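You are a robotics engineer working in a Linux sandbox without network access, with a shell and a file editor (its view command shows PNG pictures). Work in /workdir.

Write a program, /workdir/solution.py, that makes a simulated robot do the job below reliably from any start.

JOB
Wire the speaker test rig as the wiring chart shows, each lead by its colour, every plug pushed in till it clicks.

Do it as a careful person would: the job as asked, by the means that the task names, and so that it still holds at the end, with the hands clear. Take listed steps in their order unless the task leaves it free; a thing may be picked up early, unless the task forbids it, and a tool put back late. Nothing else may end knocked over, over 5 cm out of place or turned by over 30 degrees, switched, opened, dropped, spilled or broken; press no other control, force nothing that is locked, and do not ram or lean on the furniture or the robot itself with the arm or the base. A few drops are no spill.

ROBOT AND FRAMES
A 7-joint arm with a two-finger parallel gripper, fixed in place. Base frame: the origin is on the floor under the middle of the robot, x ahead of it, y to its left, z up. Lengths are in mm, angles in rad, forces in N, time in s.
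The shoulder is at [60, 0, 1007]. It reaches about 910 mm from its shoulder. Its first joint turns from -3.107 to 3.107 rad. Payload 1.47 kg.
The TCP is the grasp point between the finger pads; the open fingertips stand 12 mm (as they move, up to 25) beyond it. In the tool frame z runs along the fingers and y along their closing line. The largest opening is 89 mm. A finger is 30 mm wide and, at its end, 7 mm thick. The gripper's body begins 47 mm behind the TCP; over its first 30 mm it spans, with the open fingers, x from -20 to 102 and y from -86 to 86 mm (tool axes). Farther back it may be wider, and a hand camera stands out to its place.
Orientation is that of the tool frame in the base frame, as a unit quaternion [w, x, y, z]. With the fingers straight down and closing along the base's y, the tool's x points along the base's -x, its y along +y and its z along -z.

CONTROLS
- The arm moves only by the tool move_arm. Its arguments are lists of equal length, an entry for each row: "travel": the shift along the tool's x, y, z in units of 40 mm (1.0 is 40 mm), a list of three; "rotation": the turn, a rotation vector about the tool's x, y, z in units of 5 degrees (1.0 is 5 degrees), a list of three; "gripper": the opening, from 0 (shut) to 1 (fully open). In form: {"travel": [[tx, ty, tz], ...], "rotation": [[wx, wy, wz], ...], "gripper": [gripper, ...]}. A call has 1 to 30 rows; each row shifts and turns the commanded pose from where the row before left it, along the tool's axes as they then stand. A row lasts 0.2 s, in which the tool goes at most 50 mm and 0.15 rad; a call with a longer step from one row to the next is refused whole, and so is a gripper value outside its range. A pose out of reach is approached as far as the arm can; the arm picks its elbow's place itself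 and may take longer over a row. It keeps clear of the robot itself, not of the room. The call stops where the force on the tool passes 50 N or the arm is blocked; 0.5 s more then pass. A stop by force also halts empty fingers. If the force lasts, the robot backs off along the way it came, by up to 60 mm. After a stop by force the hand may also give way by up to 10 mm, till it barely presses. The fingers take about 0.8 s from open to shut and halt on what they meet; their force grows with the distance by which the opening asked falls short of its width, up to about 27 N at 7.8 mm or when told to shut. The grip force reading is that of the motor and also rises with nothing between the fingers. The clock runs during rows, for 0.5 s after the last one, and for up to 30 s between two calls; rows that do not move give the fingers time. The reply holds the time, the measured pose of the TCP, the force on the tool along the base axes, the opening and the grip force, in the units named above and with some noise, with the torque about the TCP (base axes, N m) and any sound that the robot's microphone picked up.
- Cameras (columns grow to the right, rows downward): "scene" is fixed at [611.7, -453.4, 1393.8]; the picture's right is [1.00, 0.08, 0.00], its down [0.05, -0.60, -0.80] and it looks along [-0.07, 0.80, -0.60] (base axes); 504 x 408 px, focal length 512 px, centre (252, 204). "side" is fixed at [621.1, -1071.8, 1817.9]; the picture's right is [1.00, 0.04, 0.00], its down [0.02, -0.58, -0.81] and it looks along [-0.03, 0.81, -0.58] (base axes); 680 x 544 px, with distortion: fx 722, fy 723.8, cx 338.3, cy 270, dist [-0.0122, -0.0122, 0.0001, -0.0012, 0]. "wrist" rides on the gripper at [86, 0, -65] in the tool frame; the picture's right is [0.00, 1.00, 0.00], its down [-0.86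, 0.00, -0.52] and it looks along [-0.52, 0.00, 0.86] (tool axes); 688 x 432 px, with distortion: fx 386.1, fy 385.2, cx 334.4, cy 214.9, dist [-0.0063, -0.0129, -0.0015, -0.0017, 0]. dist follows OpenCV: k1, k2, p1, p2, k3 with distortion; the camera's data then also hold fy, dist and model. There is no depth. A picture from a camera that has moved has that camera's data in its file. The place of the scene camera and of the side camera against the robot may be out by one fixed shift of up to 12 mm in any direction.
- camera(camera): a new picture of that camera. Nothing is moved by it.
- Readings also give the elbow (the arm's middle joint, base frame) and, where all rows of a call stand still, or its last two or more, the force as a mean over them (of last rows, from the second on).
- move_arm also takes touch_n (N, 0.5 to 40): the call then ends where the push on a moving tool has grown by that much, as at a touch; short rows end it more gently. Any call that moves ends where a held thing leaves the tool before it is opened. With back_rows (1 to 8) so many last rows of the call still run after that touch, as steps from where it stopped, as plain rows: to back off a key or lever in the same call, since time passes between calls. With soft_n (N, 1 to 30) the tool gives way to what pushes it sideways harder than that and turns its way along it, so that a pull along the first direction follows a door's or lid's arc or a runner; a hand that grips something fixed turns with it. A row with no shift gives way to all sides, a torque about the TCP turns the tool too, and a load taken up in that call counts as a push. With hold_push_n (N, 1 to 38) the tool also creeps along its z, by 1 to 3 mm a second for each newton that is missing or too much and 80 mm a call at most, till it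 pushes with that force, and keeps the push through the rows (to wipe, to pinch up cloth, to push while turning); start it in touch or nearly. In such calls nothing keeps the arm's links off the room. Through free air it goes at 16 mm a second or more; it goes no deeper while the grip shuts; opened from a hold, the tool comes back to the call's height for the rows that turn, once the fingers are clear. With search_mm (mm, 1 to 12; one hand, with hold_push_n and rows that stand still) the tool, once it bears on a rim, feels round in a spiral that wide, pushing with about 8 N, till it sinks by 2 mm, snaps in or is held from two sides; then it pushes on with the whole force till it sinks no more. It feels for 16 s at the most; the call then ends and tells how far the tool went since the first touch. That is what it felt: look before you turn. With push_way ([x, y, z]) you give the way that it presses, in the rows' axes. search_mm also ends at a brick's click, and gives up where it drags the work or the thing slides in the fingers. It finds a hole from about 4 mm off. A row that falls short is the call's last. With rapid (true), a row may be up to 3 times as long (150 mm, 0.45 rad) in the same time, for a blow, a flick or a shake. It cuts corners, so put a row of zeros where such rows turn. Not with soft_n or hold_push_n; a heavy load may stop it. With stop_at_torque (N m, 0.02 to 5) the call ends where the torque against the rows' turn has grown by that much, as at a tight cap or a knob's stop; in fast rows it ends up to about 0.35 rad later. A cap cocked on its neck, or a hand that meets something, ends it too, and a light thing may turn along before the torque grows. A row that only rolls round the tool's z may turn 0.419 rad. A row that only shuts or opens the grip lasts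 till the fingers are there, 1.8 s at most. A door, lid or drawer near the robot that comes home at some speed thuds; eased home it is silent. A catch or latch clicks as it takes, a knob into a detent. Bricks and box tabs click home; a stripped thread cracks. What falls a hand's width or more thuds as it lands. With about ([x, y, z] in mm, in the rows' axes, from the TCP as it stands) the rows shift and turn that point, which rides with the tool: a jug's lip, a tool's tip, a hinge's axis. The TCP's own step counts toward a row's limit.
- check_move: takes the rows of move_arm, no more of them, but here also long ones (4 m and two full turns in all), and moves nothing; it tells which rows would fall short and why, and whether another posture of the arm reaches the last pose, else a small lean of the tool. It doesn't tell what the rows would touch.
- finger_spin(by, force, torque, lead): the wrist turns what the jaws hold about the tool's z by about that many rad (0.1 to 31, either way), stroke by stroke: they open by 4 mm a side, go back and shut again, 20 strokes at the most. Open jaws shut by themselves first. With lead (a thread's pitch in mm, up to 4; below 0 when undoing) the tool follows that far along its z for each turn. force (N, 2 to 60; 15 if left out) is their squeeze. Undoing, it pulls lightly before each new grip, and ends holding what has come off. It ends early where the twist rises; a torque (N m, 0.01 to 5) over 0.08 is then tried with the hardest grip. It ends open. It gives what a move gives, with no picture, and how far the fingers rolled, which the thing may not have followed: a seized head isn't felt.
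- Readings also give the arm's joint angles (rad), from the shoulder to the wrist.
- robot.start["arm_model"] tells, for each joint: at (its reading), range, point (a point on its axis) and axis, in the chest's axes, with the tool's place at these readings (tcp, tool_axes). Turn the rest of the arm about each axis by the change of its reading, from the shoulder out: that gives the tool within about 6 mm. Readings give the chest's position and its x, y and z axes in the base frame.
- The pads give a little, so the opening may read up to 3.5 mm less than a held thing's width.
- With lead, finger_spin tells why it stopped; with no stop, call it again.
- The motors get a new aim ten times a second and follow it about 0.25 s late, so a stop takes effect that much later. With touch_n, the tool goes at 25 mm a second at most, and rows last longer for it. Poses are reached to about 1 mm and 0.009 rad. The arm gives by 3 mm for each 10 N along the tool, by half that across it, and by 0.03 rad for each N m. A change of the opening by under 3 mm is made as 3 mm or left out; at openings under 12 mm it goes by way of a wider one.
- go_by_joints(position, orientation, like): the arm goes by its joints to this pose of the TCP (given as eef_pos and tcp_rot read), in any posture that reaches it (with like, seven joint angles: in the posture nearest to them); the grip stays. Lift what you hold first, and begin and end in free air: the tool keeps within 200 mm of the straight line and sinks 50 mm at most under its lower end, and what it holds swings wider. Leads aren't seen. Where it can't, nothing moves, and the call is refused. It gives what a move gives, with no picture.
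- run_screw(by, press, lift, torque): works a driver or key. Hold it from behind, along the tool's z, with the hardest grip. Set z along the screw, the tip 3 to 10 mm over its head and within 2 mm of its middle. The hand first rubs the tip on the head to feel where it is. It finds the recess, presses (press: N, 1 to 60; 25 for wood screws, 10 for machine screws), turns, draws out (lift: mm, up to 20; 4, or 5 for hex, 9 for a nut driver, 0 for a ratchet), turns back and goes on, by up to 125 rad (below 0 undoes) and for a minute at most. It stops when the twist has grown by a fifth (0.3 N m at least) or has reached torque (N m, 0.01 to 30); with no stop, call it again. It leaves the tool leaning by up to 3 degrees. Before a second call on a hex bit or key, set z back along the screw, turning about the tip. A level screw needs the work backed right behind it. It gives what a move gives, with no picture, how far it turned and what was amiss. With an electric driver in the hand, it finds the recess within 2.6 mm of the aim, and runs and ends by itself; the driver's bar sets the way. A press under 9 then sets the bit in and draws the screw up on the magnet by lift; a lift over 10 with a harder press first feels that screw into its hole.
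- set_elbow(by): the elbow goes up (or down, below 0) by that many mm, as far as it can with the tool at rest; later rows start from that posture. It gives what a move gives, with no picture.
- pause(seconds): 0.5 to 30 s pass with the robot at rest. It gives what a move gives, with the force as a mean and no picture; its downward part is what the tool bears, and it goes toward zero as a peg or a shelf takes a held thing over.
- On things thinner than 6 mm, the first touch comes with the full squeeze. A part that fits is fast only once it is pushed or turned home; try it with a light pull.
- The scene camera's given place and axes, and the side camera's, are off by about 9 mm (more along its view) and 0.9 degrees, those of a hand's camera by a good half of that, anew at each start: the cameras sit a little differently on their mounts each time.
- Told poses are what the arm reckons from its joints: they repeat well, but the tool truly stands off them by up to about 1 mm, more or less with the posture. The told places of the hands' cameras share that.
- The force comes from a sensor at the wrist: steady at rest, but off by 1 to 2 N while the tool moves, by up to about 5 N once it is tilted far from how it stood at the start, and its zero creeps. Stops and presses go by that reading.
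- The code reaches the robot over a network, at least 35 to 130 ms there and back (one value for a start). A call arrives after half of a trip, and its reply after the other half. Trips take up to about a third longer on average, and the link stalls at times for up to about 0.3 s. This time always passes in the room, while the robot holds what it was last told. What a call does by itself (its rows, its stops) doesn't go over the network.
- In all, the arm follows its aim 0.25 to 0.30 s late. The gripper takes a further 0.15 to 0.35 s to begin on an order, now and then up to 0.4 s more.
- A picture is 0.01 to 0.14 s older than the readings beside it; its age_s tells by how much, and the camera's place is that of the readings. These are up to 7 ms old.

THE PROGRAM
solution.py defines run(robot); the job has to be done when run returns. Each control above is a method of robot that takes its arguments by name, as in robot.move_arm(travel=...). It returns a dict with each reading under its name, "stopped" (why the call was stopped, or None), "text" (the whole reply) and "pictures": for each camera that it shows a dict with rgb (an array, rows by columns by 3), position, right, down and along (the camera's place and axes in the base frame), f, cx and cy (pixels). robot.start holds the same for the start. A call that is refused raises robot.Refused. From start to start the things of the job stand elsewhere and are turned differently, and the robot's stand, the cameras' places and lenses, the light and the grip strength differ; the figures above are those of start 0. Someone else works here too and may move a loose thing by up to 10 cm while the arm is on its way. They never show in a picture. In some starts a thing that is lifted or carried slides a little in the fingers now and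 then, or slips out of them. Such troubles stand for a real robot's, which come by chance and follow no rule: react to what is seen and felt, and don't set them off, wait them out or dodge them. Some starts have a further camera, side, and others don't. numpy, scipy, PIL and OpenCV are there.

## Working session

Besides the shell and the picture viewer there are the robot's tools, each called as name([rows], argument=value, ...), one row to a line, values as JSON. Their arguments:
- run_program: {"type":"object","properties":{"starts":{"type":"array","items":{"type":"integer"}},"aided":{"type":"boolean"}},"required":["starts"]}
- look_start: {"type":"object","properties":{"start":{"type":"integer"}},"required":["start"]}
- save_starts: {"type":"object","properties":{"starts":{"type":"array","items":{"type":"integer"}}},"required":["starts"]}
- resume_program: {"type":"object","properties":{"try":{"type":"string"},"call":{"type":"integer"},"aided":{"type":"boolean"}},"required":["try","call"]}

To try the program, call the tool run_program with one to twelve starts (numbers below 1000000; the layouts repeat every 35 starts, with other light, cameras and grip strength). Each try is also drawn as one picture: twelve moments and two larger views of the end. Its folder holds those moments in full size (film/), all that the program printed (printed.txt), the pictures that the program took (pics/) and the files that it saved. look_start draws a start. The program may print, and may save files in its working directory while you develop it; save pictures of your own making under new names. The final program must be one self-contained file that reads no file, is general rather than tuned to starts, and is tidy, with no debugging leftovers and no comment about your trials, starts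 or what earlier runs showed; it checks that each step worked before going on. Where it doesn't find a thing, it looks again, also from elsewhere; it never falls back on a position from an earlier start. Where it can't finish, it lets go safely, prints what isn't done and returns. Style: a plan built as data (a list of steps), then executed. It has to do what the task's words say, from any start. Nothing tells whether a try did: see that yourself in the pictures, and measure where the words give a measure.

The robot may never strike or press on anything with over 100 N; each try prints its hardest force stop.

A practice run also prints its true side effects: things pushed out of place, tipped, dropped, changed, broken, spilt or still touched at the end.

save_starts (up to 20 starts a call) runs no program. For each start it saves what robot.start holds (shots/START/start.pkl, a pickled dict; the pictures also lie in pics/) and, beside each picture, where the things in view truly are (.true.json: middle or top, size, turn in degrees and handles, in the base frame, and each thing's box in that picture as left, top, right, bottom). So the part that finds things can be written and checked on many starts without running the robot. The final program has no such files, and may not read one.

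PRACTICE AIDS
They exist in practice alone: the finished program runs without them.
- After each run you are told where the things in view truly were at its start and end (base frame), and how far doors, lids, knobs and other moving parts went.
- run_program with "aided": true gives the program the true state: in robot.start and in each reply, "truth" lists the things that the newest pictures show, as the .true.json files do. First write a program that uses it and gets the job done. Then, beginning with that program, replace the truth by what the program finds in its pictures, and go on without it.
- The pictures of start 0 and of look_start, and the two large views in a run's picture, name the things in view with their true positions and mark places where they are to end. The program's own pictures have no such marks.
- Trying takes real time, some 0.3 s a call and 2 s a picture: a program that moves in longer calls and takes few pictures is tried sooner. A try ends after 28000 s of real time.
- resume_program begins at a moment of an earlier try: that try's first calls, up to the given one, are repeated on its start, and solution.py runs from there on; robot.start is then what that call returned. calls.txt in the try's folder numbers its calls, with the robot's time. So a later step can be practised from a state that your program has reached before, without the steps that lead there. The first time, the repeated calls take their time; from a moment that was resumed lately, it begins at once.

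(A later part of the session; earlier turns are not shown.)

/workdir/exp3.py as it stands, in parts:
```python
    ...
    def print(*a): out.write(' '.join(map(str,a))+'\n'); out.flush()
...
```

run_program(starts=[3186,3188,3192,3194,3196,3199,3202,3204,3207,3212,3213,3218])

```text
start 3186: the program ran to its end; ended at 614 s after 391 calls; force stops 0; side effects: none; picture: runs/033_start3186/film.png
truly, at the start (base frame, mm): white lead middle [557.0, 36.0, 743.0]; white plug middle [627.0, 100.0, 747.0], turned -64.0 degrees; white plug middle [651.0, 51.0, 747.0], turned -64.0 degrees; yellow lead middle [423.0, 186.0, 743.0]; yellow plug middle [474.0, 267.0, 747.0], turned -49.0 degrees; yellow plug middle [509.0, 226.0, 747.0], turned -49.0 degrees; blue lead middle [607.0, -113.0, 743.0]; blue plug middle [650.0, -28.0, 747.0], turned -43.0 degrees; blue plug middle [689.0, -65.0, 747.0], turned -43.0 degrees; red lead middle [463.0, 87.0, 743.0]; red plug middle [531.0, 154.0, 747.0], turned -62.0 degrees; red plug middle [556.0, 106.0, 747.0], turned -62.0 degrees; duster middle [442.0, 525.0, 759.0], its own corners [[535.0, 564.0, 741.0], [476.0, 463.0, 741.0], [366.0, 538.0, 748.0], [447.0, 601.0, 751.0]], 18% lying open
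truly, at the end (base frame, mm): white lead middle [442.0, 242.0, 757.0]; white plug middle [476.0, 330.0, 774.0], turned -45.0 degrees; white plug middle [527.0, 280.0, 774.0], turned -45.0 degrees; yellow lead middle [516.0, 166.0, 758.0]; yellow plug middle [556.0, 250.0, 774.0], turned -45.0 degrees; yellow plug middle [597.0, 210.0, 774.0], turned -45.0 degrees; blue lead middle [602.0, 83.0, 756.0]; blue plug middle [627.0, 181.0, 774.0], turned -45.0 degrees; blue plug middle [700.0, 107.0, 774.0], turned -45.0 degrees; red lead middle [651.0, 40.0, 760.0]; red plug middle [656.0, 152.0, 774.0], turned -45.0 degrees; red plug middle [765.0, 42.0, 774.0], turned -45.0 degrees; wiring chart middle [799.0, 395.0, 873.0], turned -40.0 degrees
All eight plugs are in as the chart shows.

start 3188: the program ran to its end; ended at 641 s after 422 calls; force stops 0; side effects: none; picture: runs/033_start3188/film.png
truly, at the start (base frame, mm): white lead middle [530.0, -5.0, 743.0]; white plug middle [577.0, 77.0, 747.0], turned -47.0 degrees; white plug middle [614.0, 38.0, 747.0], turned -47.0 degrees; yellow lead middle [378.0, 213.0, 743.0]; yellow plug middle [460.0, 261.0, 747.0], turned -76.0 degrees; yellow plug middle [473.0, 209.0, 747.0], turned -76.0 degrees; blue lead middle [634.0, -45.0, 743.0]; blue plug middle [702.0, 20.0, 747.0], turned -63.0 degrees; blue plug middle [727.0, -28.0, 747.0], turned -63.0 degrees; red lead middle [522.0, 103.0, 743.0]; red plug middle [566.0, 188.0, 747.0], turned -44.0 degrees; red plug middle [605.0, 150.0, 747.0], turned -44.0 degrees; duster middle [442.0, 525.0, 759.0], its own corners [[535.0, 564.0, 741.0], [476.0, 463.0, 741.0], [366.0, 538.0, 748.0], [447.0, 601.0, 751.0]], 18% lying open
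truly, at the end (base frame, mm): white lead middle [442.0, 242.0, 757.0]; white plug middle [477.0, 330.0, 774.0], turned -45.0 degrees; white plug middle [527.0, 280.0, 774.0], turned -45.0 degrees; yellow lead middle [515.0, 167.0, 757.0]; yellow plug middle [556.0, 250.0, 774.0], turned -45.0 degrees; yellow plug middle [597.0, 210.0, 774.0], turned -45.0 degrees; blue lead middle [602.0, 83.0, 756.0]; blue plug middle [626.0, 181.0, 774.0], turned -45.0 degrees; blue plug middle [700.0, 107.0, 774.0], turned -45.0 degrees; red lead middle [651.0, 40.0, 761.0]; red plug middle [655.0, 152.0, 774.0], turned -45.0 degrees; red plug middle [765.0, 42.0, 774.0], turned -45.0 degrees; wiring chart middle [780.0, 347.0, 873.0], turned -42.0 degrees
All eight plugs are in as the chart shows.

start 3192: the program ran to its end; ended at 663 s after 410 calls; force stops 0; side effects: none; picture: runs/033_start3192/film.png
truly, at the start (base frame, mm): white lead middle [594.0, 115.0, 743.0]; white plug middle [636.0, 201.0, 747.0], turned -42.0 degrees; white plug middle [676.0, 164.0, 747.0], turned -42.0 degrees; yellow lead middle [428.0, 237.0, 745.0]; yellow plug middle [455.0, 328.0, 747.0], turned -32.0 degrees; yellow plug middle [501.0, 300.0, 747.0], turned -34.0 degrees; blue lead middle [693.0, -6.0, 743.0]; blue plug middle [704.0, 88.0, 747.0], turned -23.0 degrees; blue plug middle [754.0, 67.0, 747.0], turned -23.0 degrees; red lead middle [495.0, 213.0, 743.0]; red plug middle [570.0, 270.0, 747.0], turned -70.0 degrees; red plug middle [589.0, 219.0, 747.0], turned -69.0 degrees
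truly, at the end (base frame, mm): white lead middle [476.0, 348.0, 758.0]; white plug middle [512.0, 436.0, 774.0], turned -45.0 degrees; white plug middle [562.0, 386.0, 774.0], turned -45.0 degrees; yellow lead middle [550.0, 273.0, 759.0]; yellow plug middle [592.0, 356.0, 774.0], turned -44.0 degrees; yellow plug middle [632.0, 315.0, 774.0], turned -45.0 degrees; blue lead middle [637.0, 188.0, 757.0]; blue plug middle [661.0, 286.0, 774.0], turned -45.0 degrees; blue plug middle [735.0, 212.0, 774.0], turned -45.0 degrees; red lead middle [687.0, 146.0, 760.0]; red plug middle [690.0, 257.0, 774.0], turned -45.0 degrees; red plug middle [801.0, 148.0, 774.0], turned -45.0 degrees
All eight plugs are in as the chart shows.

start 3194: the program ran to its end; ended at 665 s after 435 calls; force stops 0; side effects: none; picture: runs/033_start3194/film.png
truly, at the start (base frame, mm): white lead middle [563.0, -27.0, 743.0]; white plug middle [619.0, 51.0, 747.0], turned -51.0 degrees; white plug middle [650.0, 8.0, 747.0], turned -52.0 degrees; yellow lead middle [458.0, 96.0, 743.0]; yellow plug middle [488.0, 187.0, 747.0], turned -35.0 degrees; yellow plug middle [532.0, 156.0, 747.0], turned -35.0 degrees; blue lead middle [664.0, -146.0, 743.0]; blue plug middle [703.0, -60.0, 747.0], turned -41.0 degrees; blue plug middle [744.0, -96.0, 747.0], turned -41.0 degrees; red lead middle [502.0, 26.0, 743.0]; red plug middle [549.0, 109.0, 747.0], turned -45.0 degrees; red plug middle [586.0, 70.0, 747.0], turned -47.0 degrees
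truly, at the end (base frame, mm): white lead middle [442.0, 172.0, 757.0]; white plug middle [477.0, 260.0, 774.0], turned -45.0 degrees; white plug middle [527.0, 209.0, 774.0], turned -45.0 degrees; yellow lead middle [516.0, 96.0, 757.0]; yellow plug middle [557.0, 180.0, 774.0], turned -45.0 degrees; yellow plug middle [597.0, 138.0, 774.0], turned -45.0 degrees; blue lead middle [602.0, 12.0, 756.0]; blue plug middle [626.0, 110.0, 774.0], turned -45.0 degrees; blue plug middle [700.0, 36.0, 774.0], turned -45.0 degrees; red lead middle [651.0, -30.0, 760.0]; red plug middle [656.0, 81.0, 774.0], turned -45.0 degrees; red plug middle [765.0, -29.0, 774.0], turned -45.0 degrees
All eight plugs are in as the chart shows.

start 3196: the program ran to its end; ended at 680 s after 451 calls; force stops 0; side effects: none; picture: runs/033_start3196/film.png
truly, at the start (base frame, mm): white lead middle [437.0, 108.0, 743.0]; white plug middle [492.0, 186.0, 747.0], turned -52.0 degrees; white plug middle [525.0, 143.0, 747.0], turned -52.0 degrees; yellow lead middle [288.0, 325.0, 743.0]; yellow plug middle [364.0, 381.0, 747.0], turned -70.0 degrees; yellow plug middle [383.0, 330.0, 747.0], turned -70.0 degrees; blue lead middle [488.0, -9.0, 742.0]; blue plug middle [520.0, 79.0, 747.0], turned -36.0 degrees; blue plug middle [563.0, 47.0, 747.0], turned -36.0 degrees; red lead middle [353.0, 178.0, 743.0]; red plug middle [417.0, 249.0, 747.0], turned -59.0 degrees; red plug middle [445.0, 202.0, 747.0], turned -59.0 degrees
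truly, at the end (base frame, mm): white lead middle [335.0, 348.0, 757.0]; white plug middle [370.0, 436.0, 774.0], turned -45.0 degrees; white plug middle [420.0, 386.0, 774.0], turned -45.0 degrees; yellow lead middle [408.0, 272.0, 758.0]; yellow plug middle [450.0, 356.0, 774.0], turned -45.0 degrees; yellow plug middle [491.0, 315.0, 774.0], turned -45.0 degrees; blue lead middle [496.0, 189.0, 756.0]; blue plug middle [520.0, 287.0, 774.0], turned -45.0 degrees; blue plug middle [593.0, 212.0, 774.0], turned -45.0 degrees; red lead middle [545.0, 146.0, 761.0]; red plug middle [549.0, 258.0, 774.0], turned -45.0 degrees; red plug middle [659.0, 148.0, 774.0], turned -45.0 degrees; wiring chart middle [672.0, 535.0, 873.0], turned -40.0 degrees
All eight plugs are in as the chart shows.

start 3199: the program ran to its end; ended at 646 s after 408 calls; force stops 0; side effects: none; picture: runs/033_start3199/film.png
truly, at the start (base frame, mm): white lead middle [492.0, 92.0, 743.0]; white plug middle [533.0, 178.0, 747.0], turned -42.0 degrees; white plug middle [573.0, 143.0, 747.0], turned -41.0 degrees; yellow lead middle [339.0, 282.0, 743.0]; yellow plug middle [409.0, 346.0, 747.0], turned -64.0 degrees; yellow plug middle [433.0, 298.0, 747.0], turned -64.0 degrees; blue lead middle [619.0, 54.0, 743.0]; blue plug middle [681.0, 126.0, 747.0], turned -57.0 degrees; blue plug middle [710.0, 81.0, 747.0], turned -57.0 degrees; red lead middle [428.0, 205.0, 743.0]; red plug middle [490.0, 277.0, 747.0], turned -57.0 degrees; red plug middle [519.0, 232.0, 747.0], turned -57.0 degrees; duster middle [406.0, 631.0, 759.0], its own corners [[500.0, 670.0, 741.0], [440.0, 570.0, 741.0], [331.0, 644.0, 748.0], [411.0, 707.0, 751.0]], 18% lying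 open
truly, at the end (base frame, mm): white lead middle [407.0, 348.0, 757.0]; white plug middle [441.0, 436.0, 774.0], turned -45.0 degrees; white plug middle [491.0, 386.0, 774.0], turned -45.0 degrees; yellow lead middle [479.0, 273.0, 758.0]; yellow plug middle [521.0, 357.0, 774.0], turned -45.0 degrees; yellow plug middle [562.0, 316.0, 774.0], turned -45.0 degrees; blue lead middle [567.0, 190.0, 756.0]; blue plug middle [591.0, 287.0, 774.0], turned -45.0 degrees; blue plug middle [665.0, 213.0, 774.0], turned -45.0 degrees; red lead middle [616.0, 146.0, 760.0]; red plug middle [620.0, 258.0, 774.0], turned -45.0 degrees; red plug middle [730.0, 148.0, 774.0], turned -45.0 degrees
All eight plugs are in as the chart shows.

start 3202: the program ran to its end; ended at 733 s after 466 calls; force stops 0; side effects: none; picture: runs/033_start3202/film.png
truly, at the start (base frame, mm): white lead middle [523.0, 5.0, 746.0]; white plug middle [539.0, 99.0, 747.0], turned -27.0 degrees; white plug middle [588.0, 74.0, 747.0], turned -25.0 degrees; yellow lead middle [354.0, 213.0, 743.0]; yellow plug middle [419.0, 283.0, 747.0], turned -59.0 degrees; yellow plug middle [447.0, 237.0, 747.0], turned -59.0 degrees; blue lead middle [573.0, -50.0, 744.0]; blue plug middle [617.0, 33.0, 747.0], turned -46.0 degrees; blue plug middle [656.0, -5.0, 747.0], turned -43.0 degrees; red lead middle [433.0, 135.0, 743.0]; red plug middle [490.0, 210.0, 747.0], turned -54.0 degrees; red plug middle [522.0, 166.0, 747.0], turned -54.0 degrees
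truly, at the end (base frame, mm): white lead middle [409.0, 275.0, 758.0]; white plug middle [441.0, 365.0, 774.0], turned -45.0 degrees; white plug middle [492.0, 316.0, 774.0], turned -45.0 degrees; yellow lead middle [479.0, 202.0, 758.0]; yellow plug middle [521.0, 285.0, 774.0], turned -45.0 degrees; yellow plug middle [562.0, 245.0, 774.0], turned -45.0 degrees; blue lead middle [567.0, 119.0, 756.0]; blue plug middle [591.0, 216.0, 774.0], turned -45.0 degrees; blue plug middle [664.0, 142.0, 774.0], turned -45.0 degrees; red lead middle [616.0, 75.0, 760.0]; red plug middle [620.0, 187.0, 774.0], turned -45.0 degrees; red plug middle [730.0, 77.0, 774.0], turned -45.0 degrees; wiring chart middle [727.0, 429.0, 873.0], turned -58.0 degrees
plug_first: the blue plug is out of reach
All eight plugs are in as the chart shows.

start 3204: the program ran to its end; ended at 591 s after 393 calls; force stops 0; side effects: none; picture: runs/033_start3204/film.png
truly, at the start (base frame, mm): white lead middle [538.0, 132.0, 743.0]; white plug middle [599.0, 205.0, 747.0], turned -56.0 degrees; white plug middle [629.0, 160.0, 747.0], turned -56.0 degrees; yellow lead middle [397.0, 348.0, 743.0]; yellow plug middle [449.0, 428.0, 747.0], turned -49.0 degrees; yellow plug middle [484.0, 387.0, 747.0], turned -49.0 degrees; blue lead middle [689.0, 49.0, 743.0]; blue plug middle [693.0, 144.0, 747.0], turned -18.0 degrees; blue plug middle [744.0, 127.0, 747.0], turned -18.0 degrees; red lead middle [460.0, 237.0, 743.0]; red plug middle [527.0, 304.0, 747.0], turned -62.0 degrees; red plug middle [553.0, 257.0, 747.0], turned -62.0 degrees
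truly, at the end (base frame, mm): white lead middle [441.0, 384.0, 757.0]; white plug middle [477.0, 471.0, 774.0], turned -45.0 degrees; white plug middle [527.0, 422.0, 774.0], turned -45.0 degrees; yellow lead middle [515.0, 309.0, 758.0]; yellow plug middle [557.0, 392.0, 774.0], turned -45.0 degrees; yellow plug middle [597.0, 351.0, 774.0], turned -45.0 degrees; blue lead middle [602.0, 225.0, 756.0]; blue plug middle [627.0, 322.0, 774.0], turned -45.0 degrees; blue plug middle [700.0, 248.0, 774.0], turned -45.0 degrees; red lead middle [651.0, 181.0, 760.0]; red plug middle [655.0, 292.0, 774.0], turned -45.0 degrees; red plug middle [765.0, 183.0, 774.0], turned -45.0 degrees
All eight plugs are in as the chart shows.

start 3207: the program ran to its end; ended at 616 s after 411 calls; force stops 0; side effects: none; picture: runs/033_start3207/film.png
truly, at the start (base frame, mm): white lead middle [526.0, 149.0, 743.0]; white plug middle [549.0, 242.0, 747.0], turned -30.0 degrees; white plug middle [594.0, 214.0, 747.0], turned -29.0 degrees; yellow lead middle [344.0, 379.0, 743.0]; yellow plug middle [415.0, 443.0, 747.0], turned -65.0 degrees; yellow plug middle [438.0, 394.0, 747.0], turned -65.0 degrees; blue lead middle [570.0, 102.0, 745.0]; blue plug middle [638.0, 168.0, 747.0], turned -60.0 degrees; blue plug middle [662.0, 121.0, 747.0], turned -62.0 degrees; red lead middle [418.0, 292.0, 743.0]; red plug middle [491.0, 352.0, 747.0], turned -67.0 degrees; red plug middle [512.0, 302.0, 747.0], turned -67.0 degrees
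truly, at the end (base frame, mm): white lead middle [406.0, 419.0, 757.0]; white plug middle [441.0, 507.0, 774.0], turned -45.0 degrees; white plug middle [491.0, 457.0, 774.0], turned -45.0 degrees; yellow lead middle [479.0, 343.0, 758.0]; yellow plug middle [521.0, 427.0, 774.0], turned -45.0 degrees; yellow plug middle [561.0, 386.0, 774.0], turned -45.0 degrees; blue lead middle [567.0, 260.0, 756.0]; blue plug middle [591.0, 358.0, 774.0], turned -45.0 degrees; blue plug middle [665.0, 284.0, 774.0], turned -45.0 degrees; red lead middle [616.0, 217.0, 760.0]; red plug middle [620.0, 328.0, 774.0], turned -45.0 degrees; red plug middle [730.0, 219.0, 774.0], turned -45.0 degrees
All eight plugs are in as the chart shows.

start 3212: the program ran to its end; ended at 705 s after 458 calls; force stops 0; side effects: none; picture: runs/033_start3212/film.png
truly, at the start (base frame, mm): white lead middle [519.0, -73.0, 743.0]; white plug middle [570.0, 7.0, 747.0], turned -49.0 degrees; white plug middle [605.0, -33.0, 747.0], turned -49.0 degrees; yellow lead middle [428.0, 116.0, 745.0]; yellow plug middle [453.0, 209.0, 747.0], turned -29.0 degrees; yellow plug middle [499.0, 178.0, 747.0], turned -32.0 degrees; blue lead middle [612.0, -83.0, 743.0]; blue plug middle [693.0, -27.0, 747.0], turned -80.0 degrees; blue plug middle [703.0, -81.0, 747.0], turned -80.0 degrees; red lead middle [469.0, 57.0, 744.0]; red plug middle [527.0, 127.0, 747.0], turned -60.0 degrees; red plug middle [565.0, 83.0, 747.0], turned -59.0 degrees; duster middle [442.0, 455.0, 759.0], its own corners [[535.0, 493.0, 741.0], [476.0, 393.0, 741.0], [366.0, 467.0, 748.0], [447.0, 530.0, 751.0]], 18% lying open
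truly, at the end (base frame, mm): white lead middle [444.0, 169.0, 757.0]; white plug middle [476.0, 259.0, 774.0], turned -45.0 degrees; white plug middle [527.0, 210.0, 774.0], turned -45.0 degrees; yellow lead middle [520.0, 94.0, 756.0]; yellow plug middle [557.0, 180.0, 774.0], turned -45.0 degrees; yellow plug middle [597.0, 139.0, 774.0], turned -45.0 degrees; blue lead middle [608.0, 6.0, 757.0]; blue plug middle [626.0, 110.0, 774.0], turned -45.0 degrees; blue plug middle [699.0, 35.0, 774.0], turned -45.0 degrees; red lead middle [651.0, -30.0, 760.0]; red plug middle [656.0, 81.0, 774.0], turned -45.0 degrees; red plug middle [764.0, -29.0, 774.0], turned -45.0 degrees; wiring chart middle [878.0, 333.0, 873.0], turned -37.0 degrees
plug_first: the yellow plug is out of reach
All eight plugs are in as the chart shows.

start 3213: the program ran to its end; ended at 822 s after 521 calls; force stops 0; side effects: none; picture: runs/033_start3213/film.png
truly, at the start (base frame, mm): white lead middle [452.0, 144.0, 743.0]; white plug middle [521.0, 209.0, 747.0], turned -63.0 degrees; white plug middle [545.0, 161.0, 747.0], turned -63.0 degrees; yellow lead middle [332.0, 256.0, 744.0]; yellow plug middle [323.0, 350.0, 747.0], turned -11.0 degrees; yellow plug middle [376.0, 341.0, 747.0], turned -11.0 degrees; blue lead middle [564.0, 25.0, 743.0]; blue plug middle [598.0, 114.0, 747.0], turned -37.0 degrees; blue plug middle [641.0, 81.0, 747.0], turned -37.0 degrees; red lead middle [353.0, 236.0, 744.0]; red plug middle [421.0, 304.0, 747.0], turned -61.0 degrees; red plug middle [445.0, 256.0, 747.0], turned -61.0 degrees; duster middle [336.0, 631.0, 759.0], its own corners [[429.0, 670.0, 741.0], [370.0, 570.0, 741.0], [260.0, 644.0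, 748.0], [341.0, 707.0, 751.0]], 18% lying open
truly, at the end (base frame, mm): white lead middle [335.0, 349.0, 757.0]; white plug middle [371.0, 436.0, 774.0], turned -45.0 degrees; white plug middle [420.0, 386.0, 774.0], turned -45.0 degrees; yellow lead middle [411.0, 272.0, 757.0]; yellow plug middle [451.0, 357.0, 774.0], turned -45.0 degrees; yellow plug middle [491.0, 316.0, 774.0], turned -45.0 degrees; blue lead middle [496.0, 189.0, 756.0]; blue plug middle [520.0, 287.0, 774.0], turned -45.0 degrees; blue plug middle [594.0, 213.0, 774.0], turned -45.0 degrees; red lead middle [546.0, 146.0, 759.0]; red plug middle [549.0, 257.0, 774.0], turned -45.0 degrees; red plug middle [659.0, 148.0, 774.0], turned -45.0 degrees; wiring chart middle [697.0, 456.0, 873.0], turned -47.0 degrees
All eight plugs are in as the chart shows.

start 3218: the program ran to its end; ended at 606 s after 402 calls; force stops 0; side effects: none; picture: runs/033_start3218/film.png
truly, at the start (base frame, mm): white lead middle [618.0, 96.0, 743.0]; white plug middle [649.0, 186.0, 747.0], turned -35.0 degrees; white plug middle [693.0, 155.0, 747.0], turned -35.0 degrees; yellow lead middle [413.0, 317.0, 743.0]; yellow plug middle [496.0, 364.0, 747.0], turned -77.0 degrees; yellow plug middle [508.0, 311.0, 747.0], turned -77.0 degrees; blue lead middle [642.0, 8.0, 743.0]; blue plug middle [688.0, 90.0, 747.0], turned -46.0 degrees; blue plug middle [726.0, 52.0, 747.0], turned -46.0 degrees; red lead middle [501.0, 171.0, 743.0]; red plug middle [558.0, 247.0, 747.0], turned -54.0 degrees; red plug middle [590.0, 203.0, 747.0], turned -54.0 degrees
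truly, at the end (base frame, mm): white lead middle [477.0, 349.0, 757.0]; white plug middle [512.0, 437.0, 774.0], turned -45.0 degrees; white plug middle [562.0, 386.0, 774.0], turned -45.0 degrees; yellow lead middle [550.0, 273.0, 759.0]; yellow plug middle [592.0, 356.0, 774.0], turned -45.0 degrees; yellow plug middle [633.0, 316.0, 774.0], turned -45.0 degrees; blue lead middle [637.0, 189.0, 756.0]; blue plug middle [662.0, 287.0, 774.0], turned -45.0 degrees; blue plug middle [735.0, 212.0, 774.0], turned -45.0 degrees; red lead middle [686.0, 146.0, 761.0]; red plug middle [691.0, 258.0, 774.0], turned -45.0 degrees; red plug middle [801.0, 148.0, 774.0], turned -45.0 degrees; wiring chart middle [858.0, 490.0, 873.0], turned -61.0 degrees
All eight plugs are in as the chart shows.
```

```bash
cd /workdir; cmp solution.py runs/033_start3186/solution.py && echo "solution.py is the file of run 033"; for d in runs/033*; do echo "$(basename $d): $(tr '\n' '|' < $d/printed.txt)"; done; ls runs/033_start3213 runs/033_start3213/film; grep -c . runs/033_start3213/calls.txt; head -3 runs/033_start3213/calls.txt; grep -il "snap\|click" runs/033_start3213/*.txt
```

```text
solution.py is the file of run 033
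033_start3186: All eight plugs are in as the chart shows.|
033_start3188: All eight plugs are in as the chart shows.|
033_start3192: All eight plugs are in as the chart shows.|
033_start3194: All eight plugs are in as the chart shows.|
033_start3196: All eight plugs are in as the chart shows.|
033_start3199: All eight plugs are in as the chart shows.|
033_start3202: plug_first: the blue plug is out of reach|All eight plugs are in as the chart shows.|
033_start3204: All eight plugs are in as the chart shows.|
033_start3207: All eight plugs are in as the chart shows.|
033_start3212: plug_first: the yellow plug is out of reach|All eight plugs are in as the chart shows.|
033_start3213: All eight plugs are in as the chart shows.|
033_start3218: All eight plugs are in as the chart shows.|
runs/033_start3213:
calls.txt
film
film.png
pics
printed.txt
solution.py

runs/033_start3213/film:
00_0s.png
01_36s.png
02_61s.png
03_97s.png
04_143s.png
05_206s.png
06_258s.png
07_357s.png
08_492s.png
09_641s.png
10_711s.png
11_822s.png
521
1 1.6 s go_by_joints
2 3.2 s go_by_joints
3 4.8 s go_by_joints
```

View /workdir/runs/033_start3213/film.png

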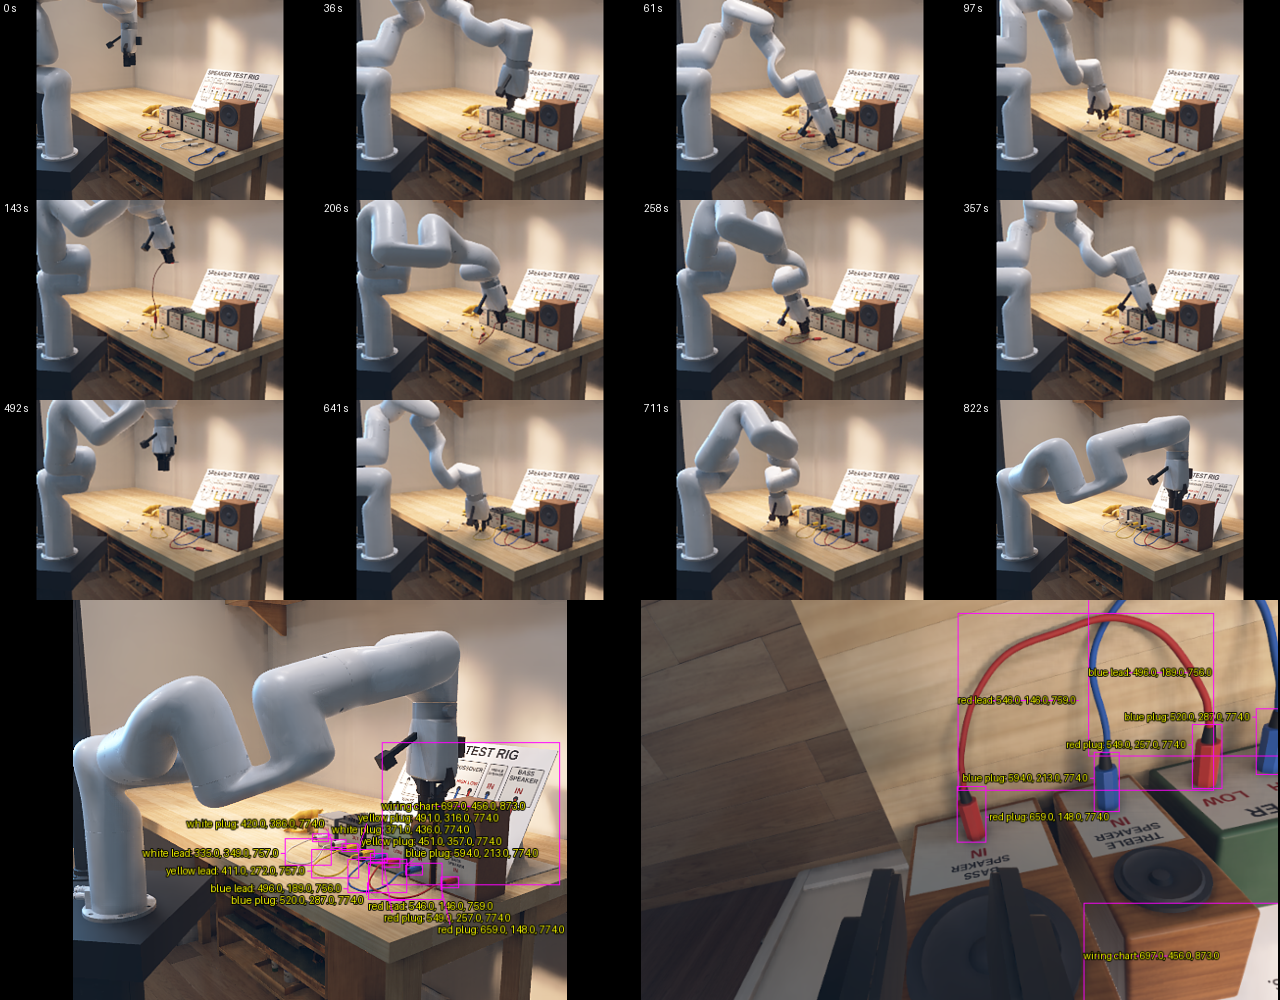

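```bash
cd /workdir; python3 - <<'E'
import numpy as np,glob,cv2
E={3186:[476,330,527,280,556,250,597,210,627,181,700,107,656,152,765,42],
3188:[477,330,527,280,556,250,597,210,626,181,700,107,655,152,765,42],
3192:[512,436,562,386,592,356,632,315,661,286,735,212,690,257,801,148],
3194:[477,260,527,209,557,180,597,138,626,110,700,36,656,81,765,-29],
3196:[370,436,420,386,450,356,491,315,520,287,593,212,549,258,659,148],
3199:[441,436,491,386,521,357,562,316,591,287,665,213,620,258,730,148],
3202:[441,365,492,316,521,285,562,245,591,216,664,142,620,187,730,77],
3204:[477,471,527,422,557,392,597,351,627,322,700,248,655,292,765,183],
3207:[441,507,491,457,521,427,561,386,591,358,665,284,620,328,730,219],
3212:[476,259,527,210,557,180,597,139,626,110,699,35,656,81,764,-29],
3213:[371,436,420,386,451,357,491,316,520,287,594,213,549,257,659,148],
3218:[512,437,562,386,592,356,633,316,662,287,735,212,691,258,801,148]}
want=np.array([-211.4,-140.4,-98.4,-41,0,104.5,41,196.4])
for k,p in E.items():
    p=np.reshape(p,(8,2)); v=p.sum(1)/2**.5; u=(p[:,0]-p[:,1])/2**.5; u-=np.mean(u-want)
    print(k,'depth spread %.1f mm'%np.ptp(v),'| off the charted socket at most %.1f mm'%np.abs(u-want).max())
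T=[]
for d in sorted(glob.glob('runs/033*')):
    f=sorted(glob.glob(d+'/pics/*wrist*.png'))
    if not f: print('no pics',d); continue
    im=cv2.imread(f[-5])[::-1,::-1].copy(); cv2.putText(im,d[-4:],(6,26),0,0.9,(0,255,255),2); T.append(im)
cv2.imwrite('tmp/a.png',np.vstack([np.hstack(T[i:i+3]) for i in range(0,12,3)]))
E
```

```text
3186 depth spread 1.4 mm | off the charted socket at most 0.4 mm
3188 depth spread 0.7 mm | off the charted socket at most 0.5 mm
3192 depth spread 1.4 mm | off the charted socket at most 0.3 mm
3194 depth spread 1.4 mm | off the charted socket at most 0.4 mm
3196 depth spread 1.4 mm | off the charted socket at most 0.6 mm
3199 depth spread 0.7 mm | off the charted socket at most 0.5 mm
3202 depth spread 1.4 mm | off the charted socket at most 0.5 mm
3204 depth spread 1.4 mm | off the charted socket at most 0.6 mm
3207 depth spread 1.4 mm | off the charted socket at most 0.6 mm
3212 depth spread 2.1 mm | off the charted socket at most 0.7 mm
3213 depth spread 1.4 mm | off the charted socket at most 0.5 mm
3218 depth spread 1.4 mm | off the charted socket at most 0.7 mm
```

View /workdir/tmp/a.png

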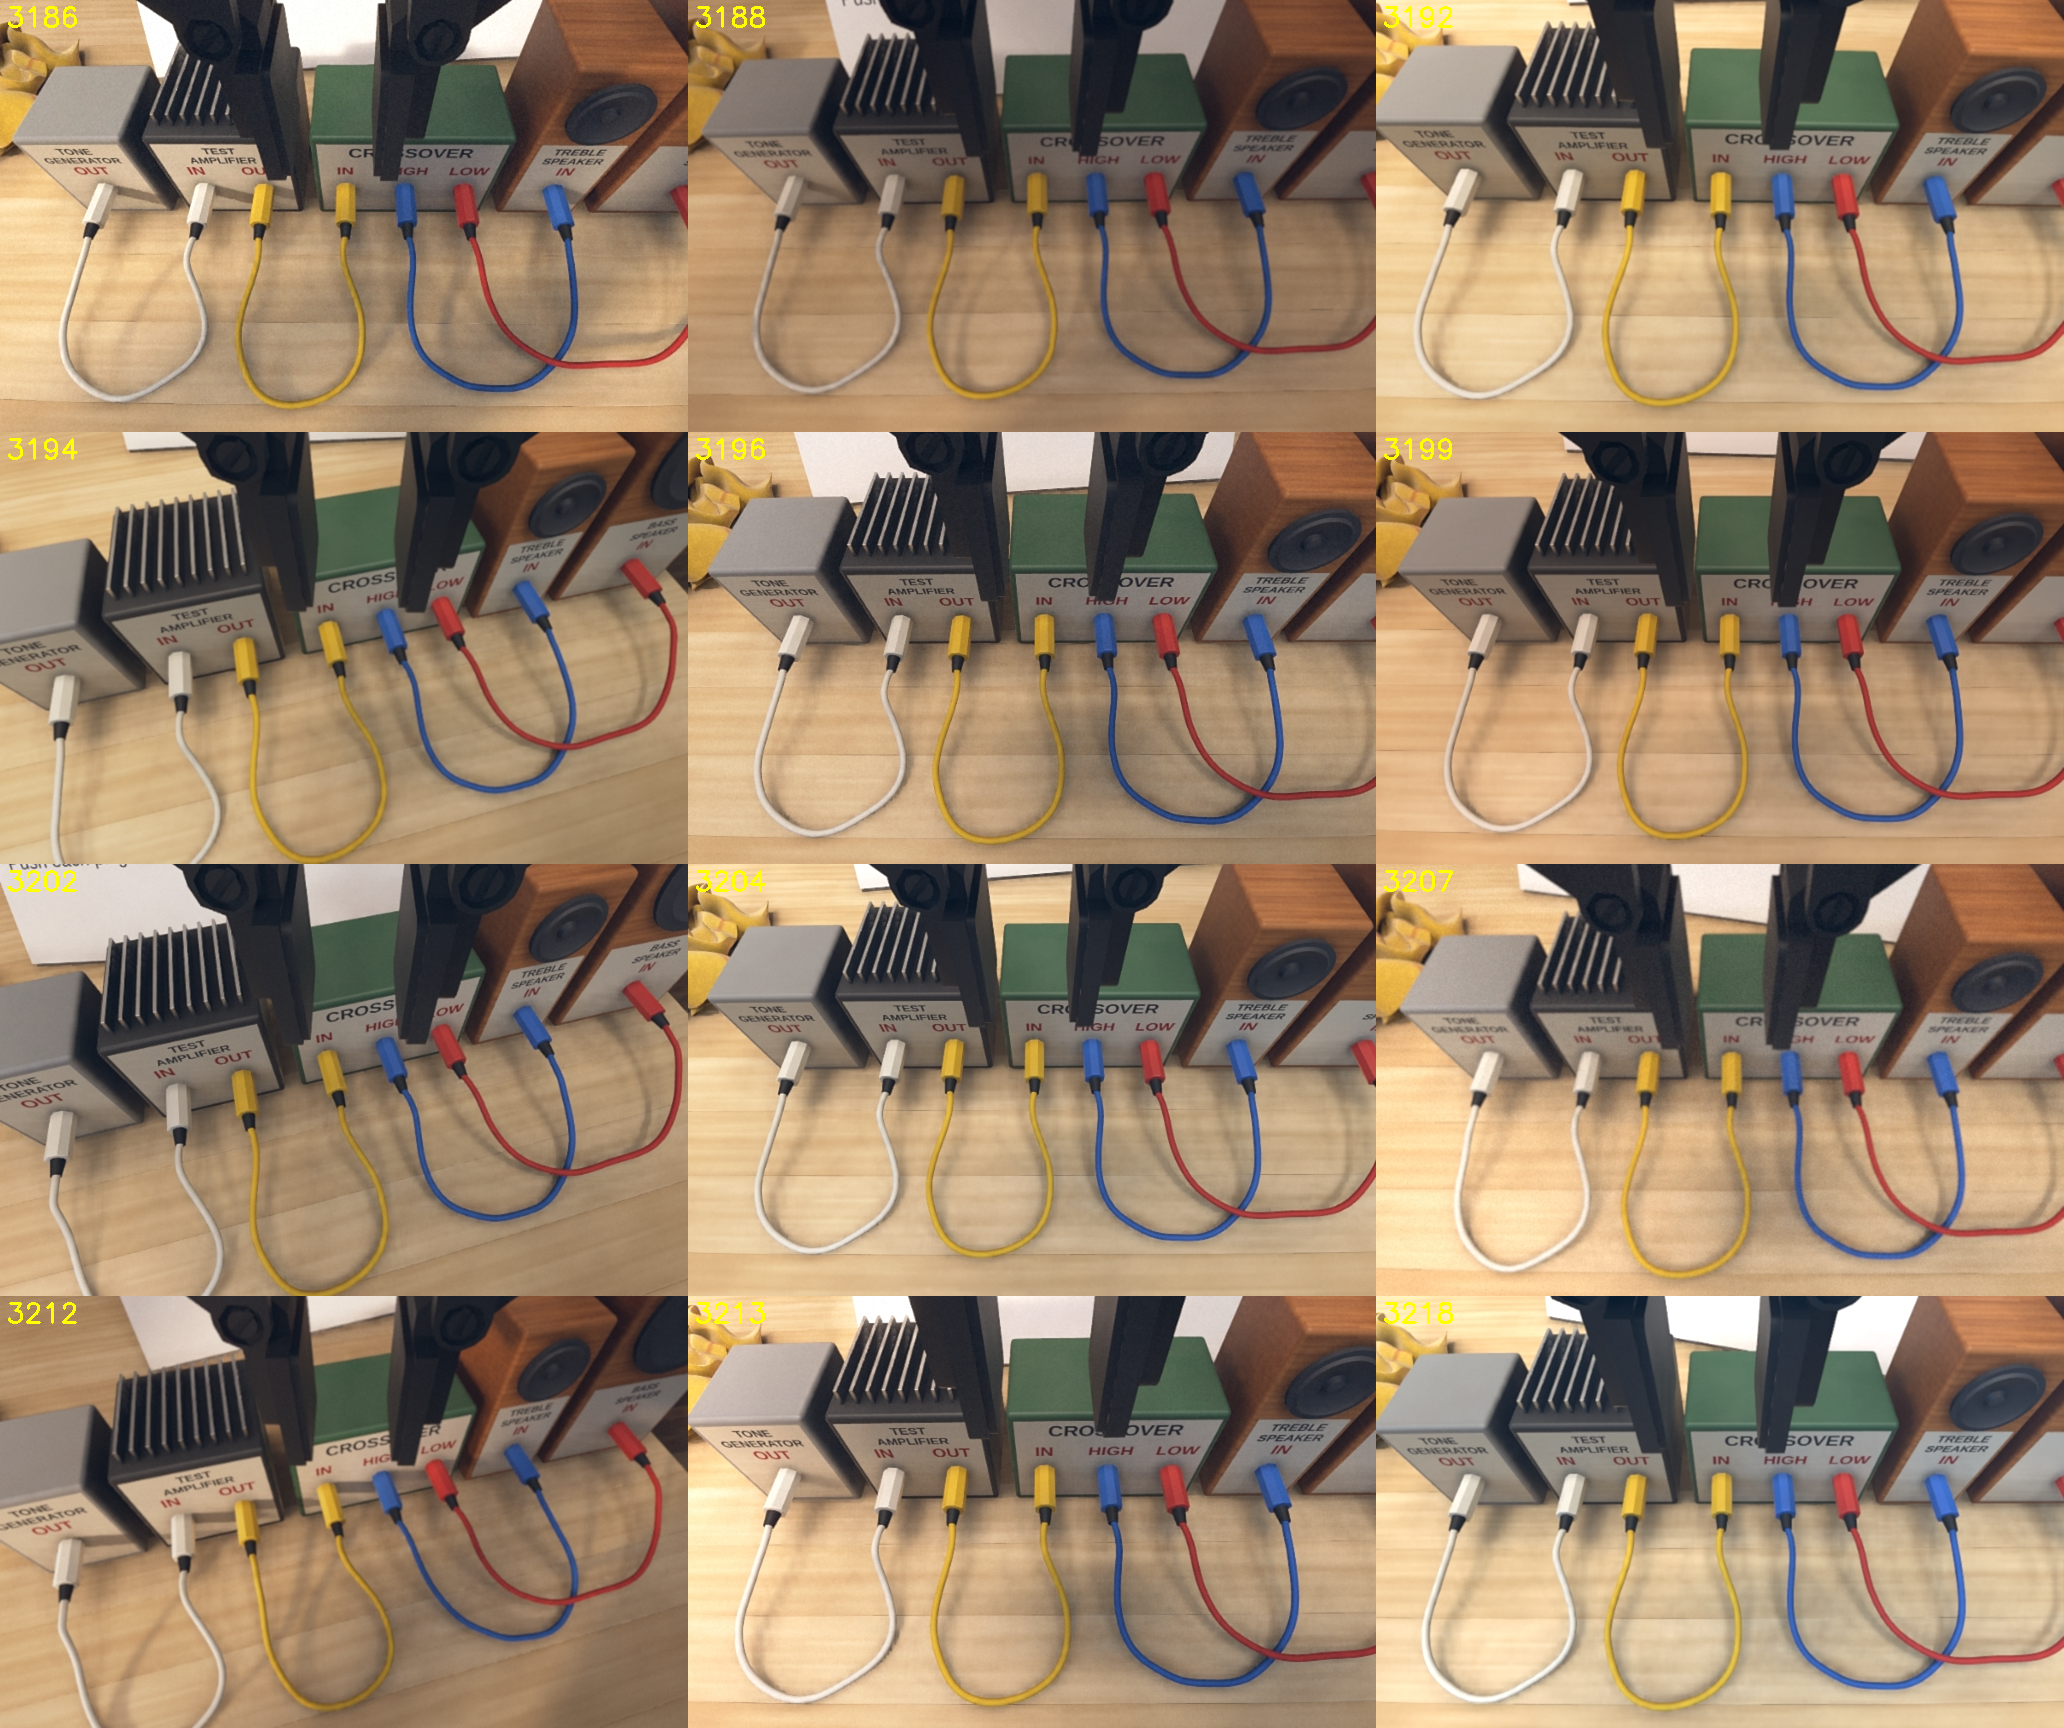

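```bash
cd /workdir; python3 - <<'E'
import itertools
L=[l.split() for l in open('runs/033_start3212/calls.txt') if l.strip()]
for k,g in itertools.groupby(L,key=lambda l:l[3]):
    g=list(g)
    if k=='move_arm' and len(g)>=10: print(g[0][0],'-',g[-1][0],len(g),'calls; durations',[round(float(b[1])-float(a[1]),1) for a,b in zip(L[int(g[0][0])-2:],g)])
E
```

```text
109 - 124 16 calls; durations [1.9, 4.6, 1.7, 1.6, 1.6, 1.7, 1.6, 1.6, 1.5, 1.4, 1.3, 1.8, 1.3, 1.2, 1.0, 0.9]
141 - 154 14 calls; durations [1.8, 4.7, 1.6, 1.6, 1.7, 1.6, 1.7, 1.6, 1.2, 1.9, 1.2, 1.3, 1.0, 1.0]
188 - 204 17 calls; durations [1.9, 1.2, 4.6, 1.7, 1.6, 1.7, 1.6, 1.6, 1.7, 1.4, 1.3, 1.8, 1.2, 1.3, 1.2, 1.1, 0.9]
221 - 237 17 calls; durations [1.8, 4.6, 1.7, 1.6, 1.7, 1.6, 1.6, 1.7, 1.4, 1.4, 1.5, 1.2, 2.1, 1.2, 1.4, 1.1, 1.0]
297 - 313 17 calls; durations [1.8, 4.7, 1.6, 1.6, 1.7, 1.7, 1.6, 1.6, 1.5, 1.4, 1.2, 1.9, 1.2, 1.3, 1.2, 1.1, 0.8]
330 - 347 18 calls; durations [1.7, 1.2, 1.2, 4.7, 1.6, 1.7, 1.6, 1.6, 1.7, 1.6, 1.6, 1.5, 1.2, 1.9, 1.2, 1.3, 1.0, 0.8]
386 - 400 15 calls; durations [1.9, 4.8, 1.7, 1.6, 1.6, 1.7, 1.6, 1.4, 1.3, 1.8, 1.3, 1.2, 1.3, 1.0, 0.9]
417 - 431 15 calls; durations [1.7, 1.2, 4.9, 1.6, 1.6, 1.7, 1.6, 1.6, 1.7, 1.2, 2.3, 1.2, 1.3, 1.0, 0.9]
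```

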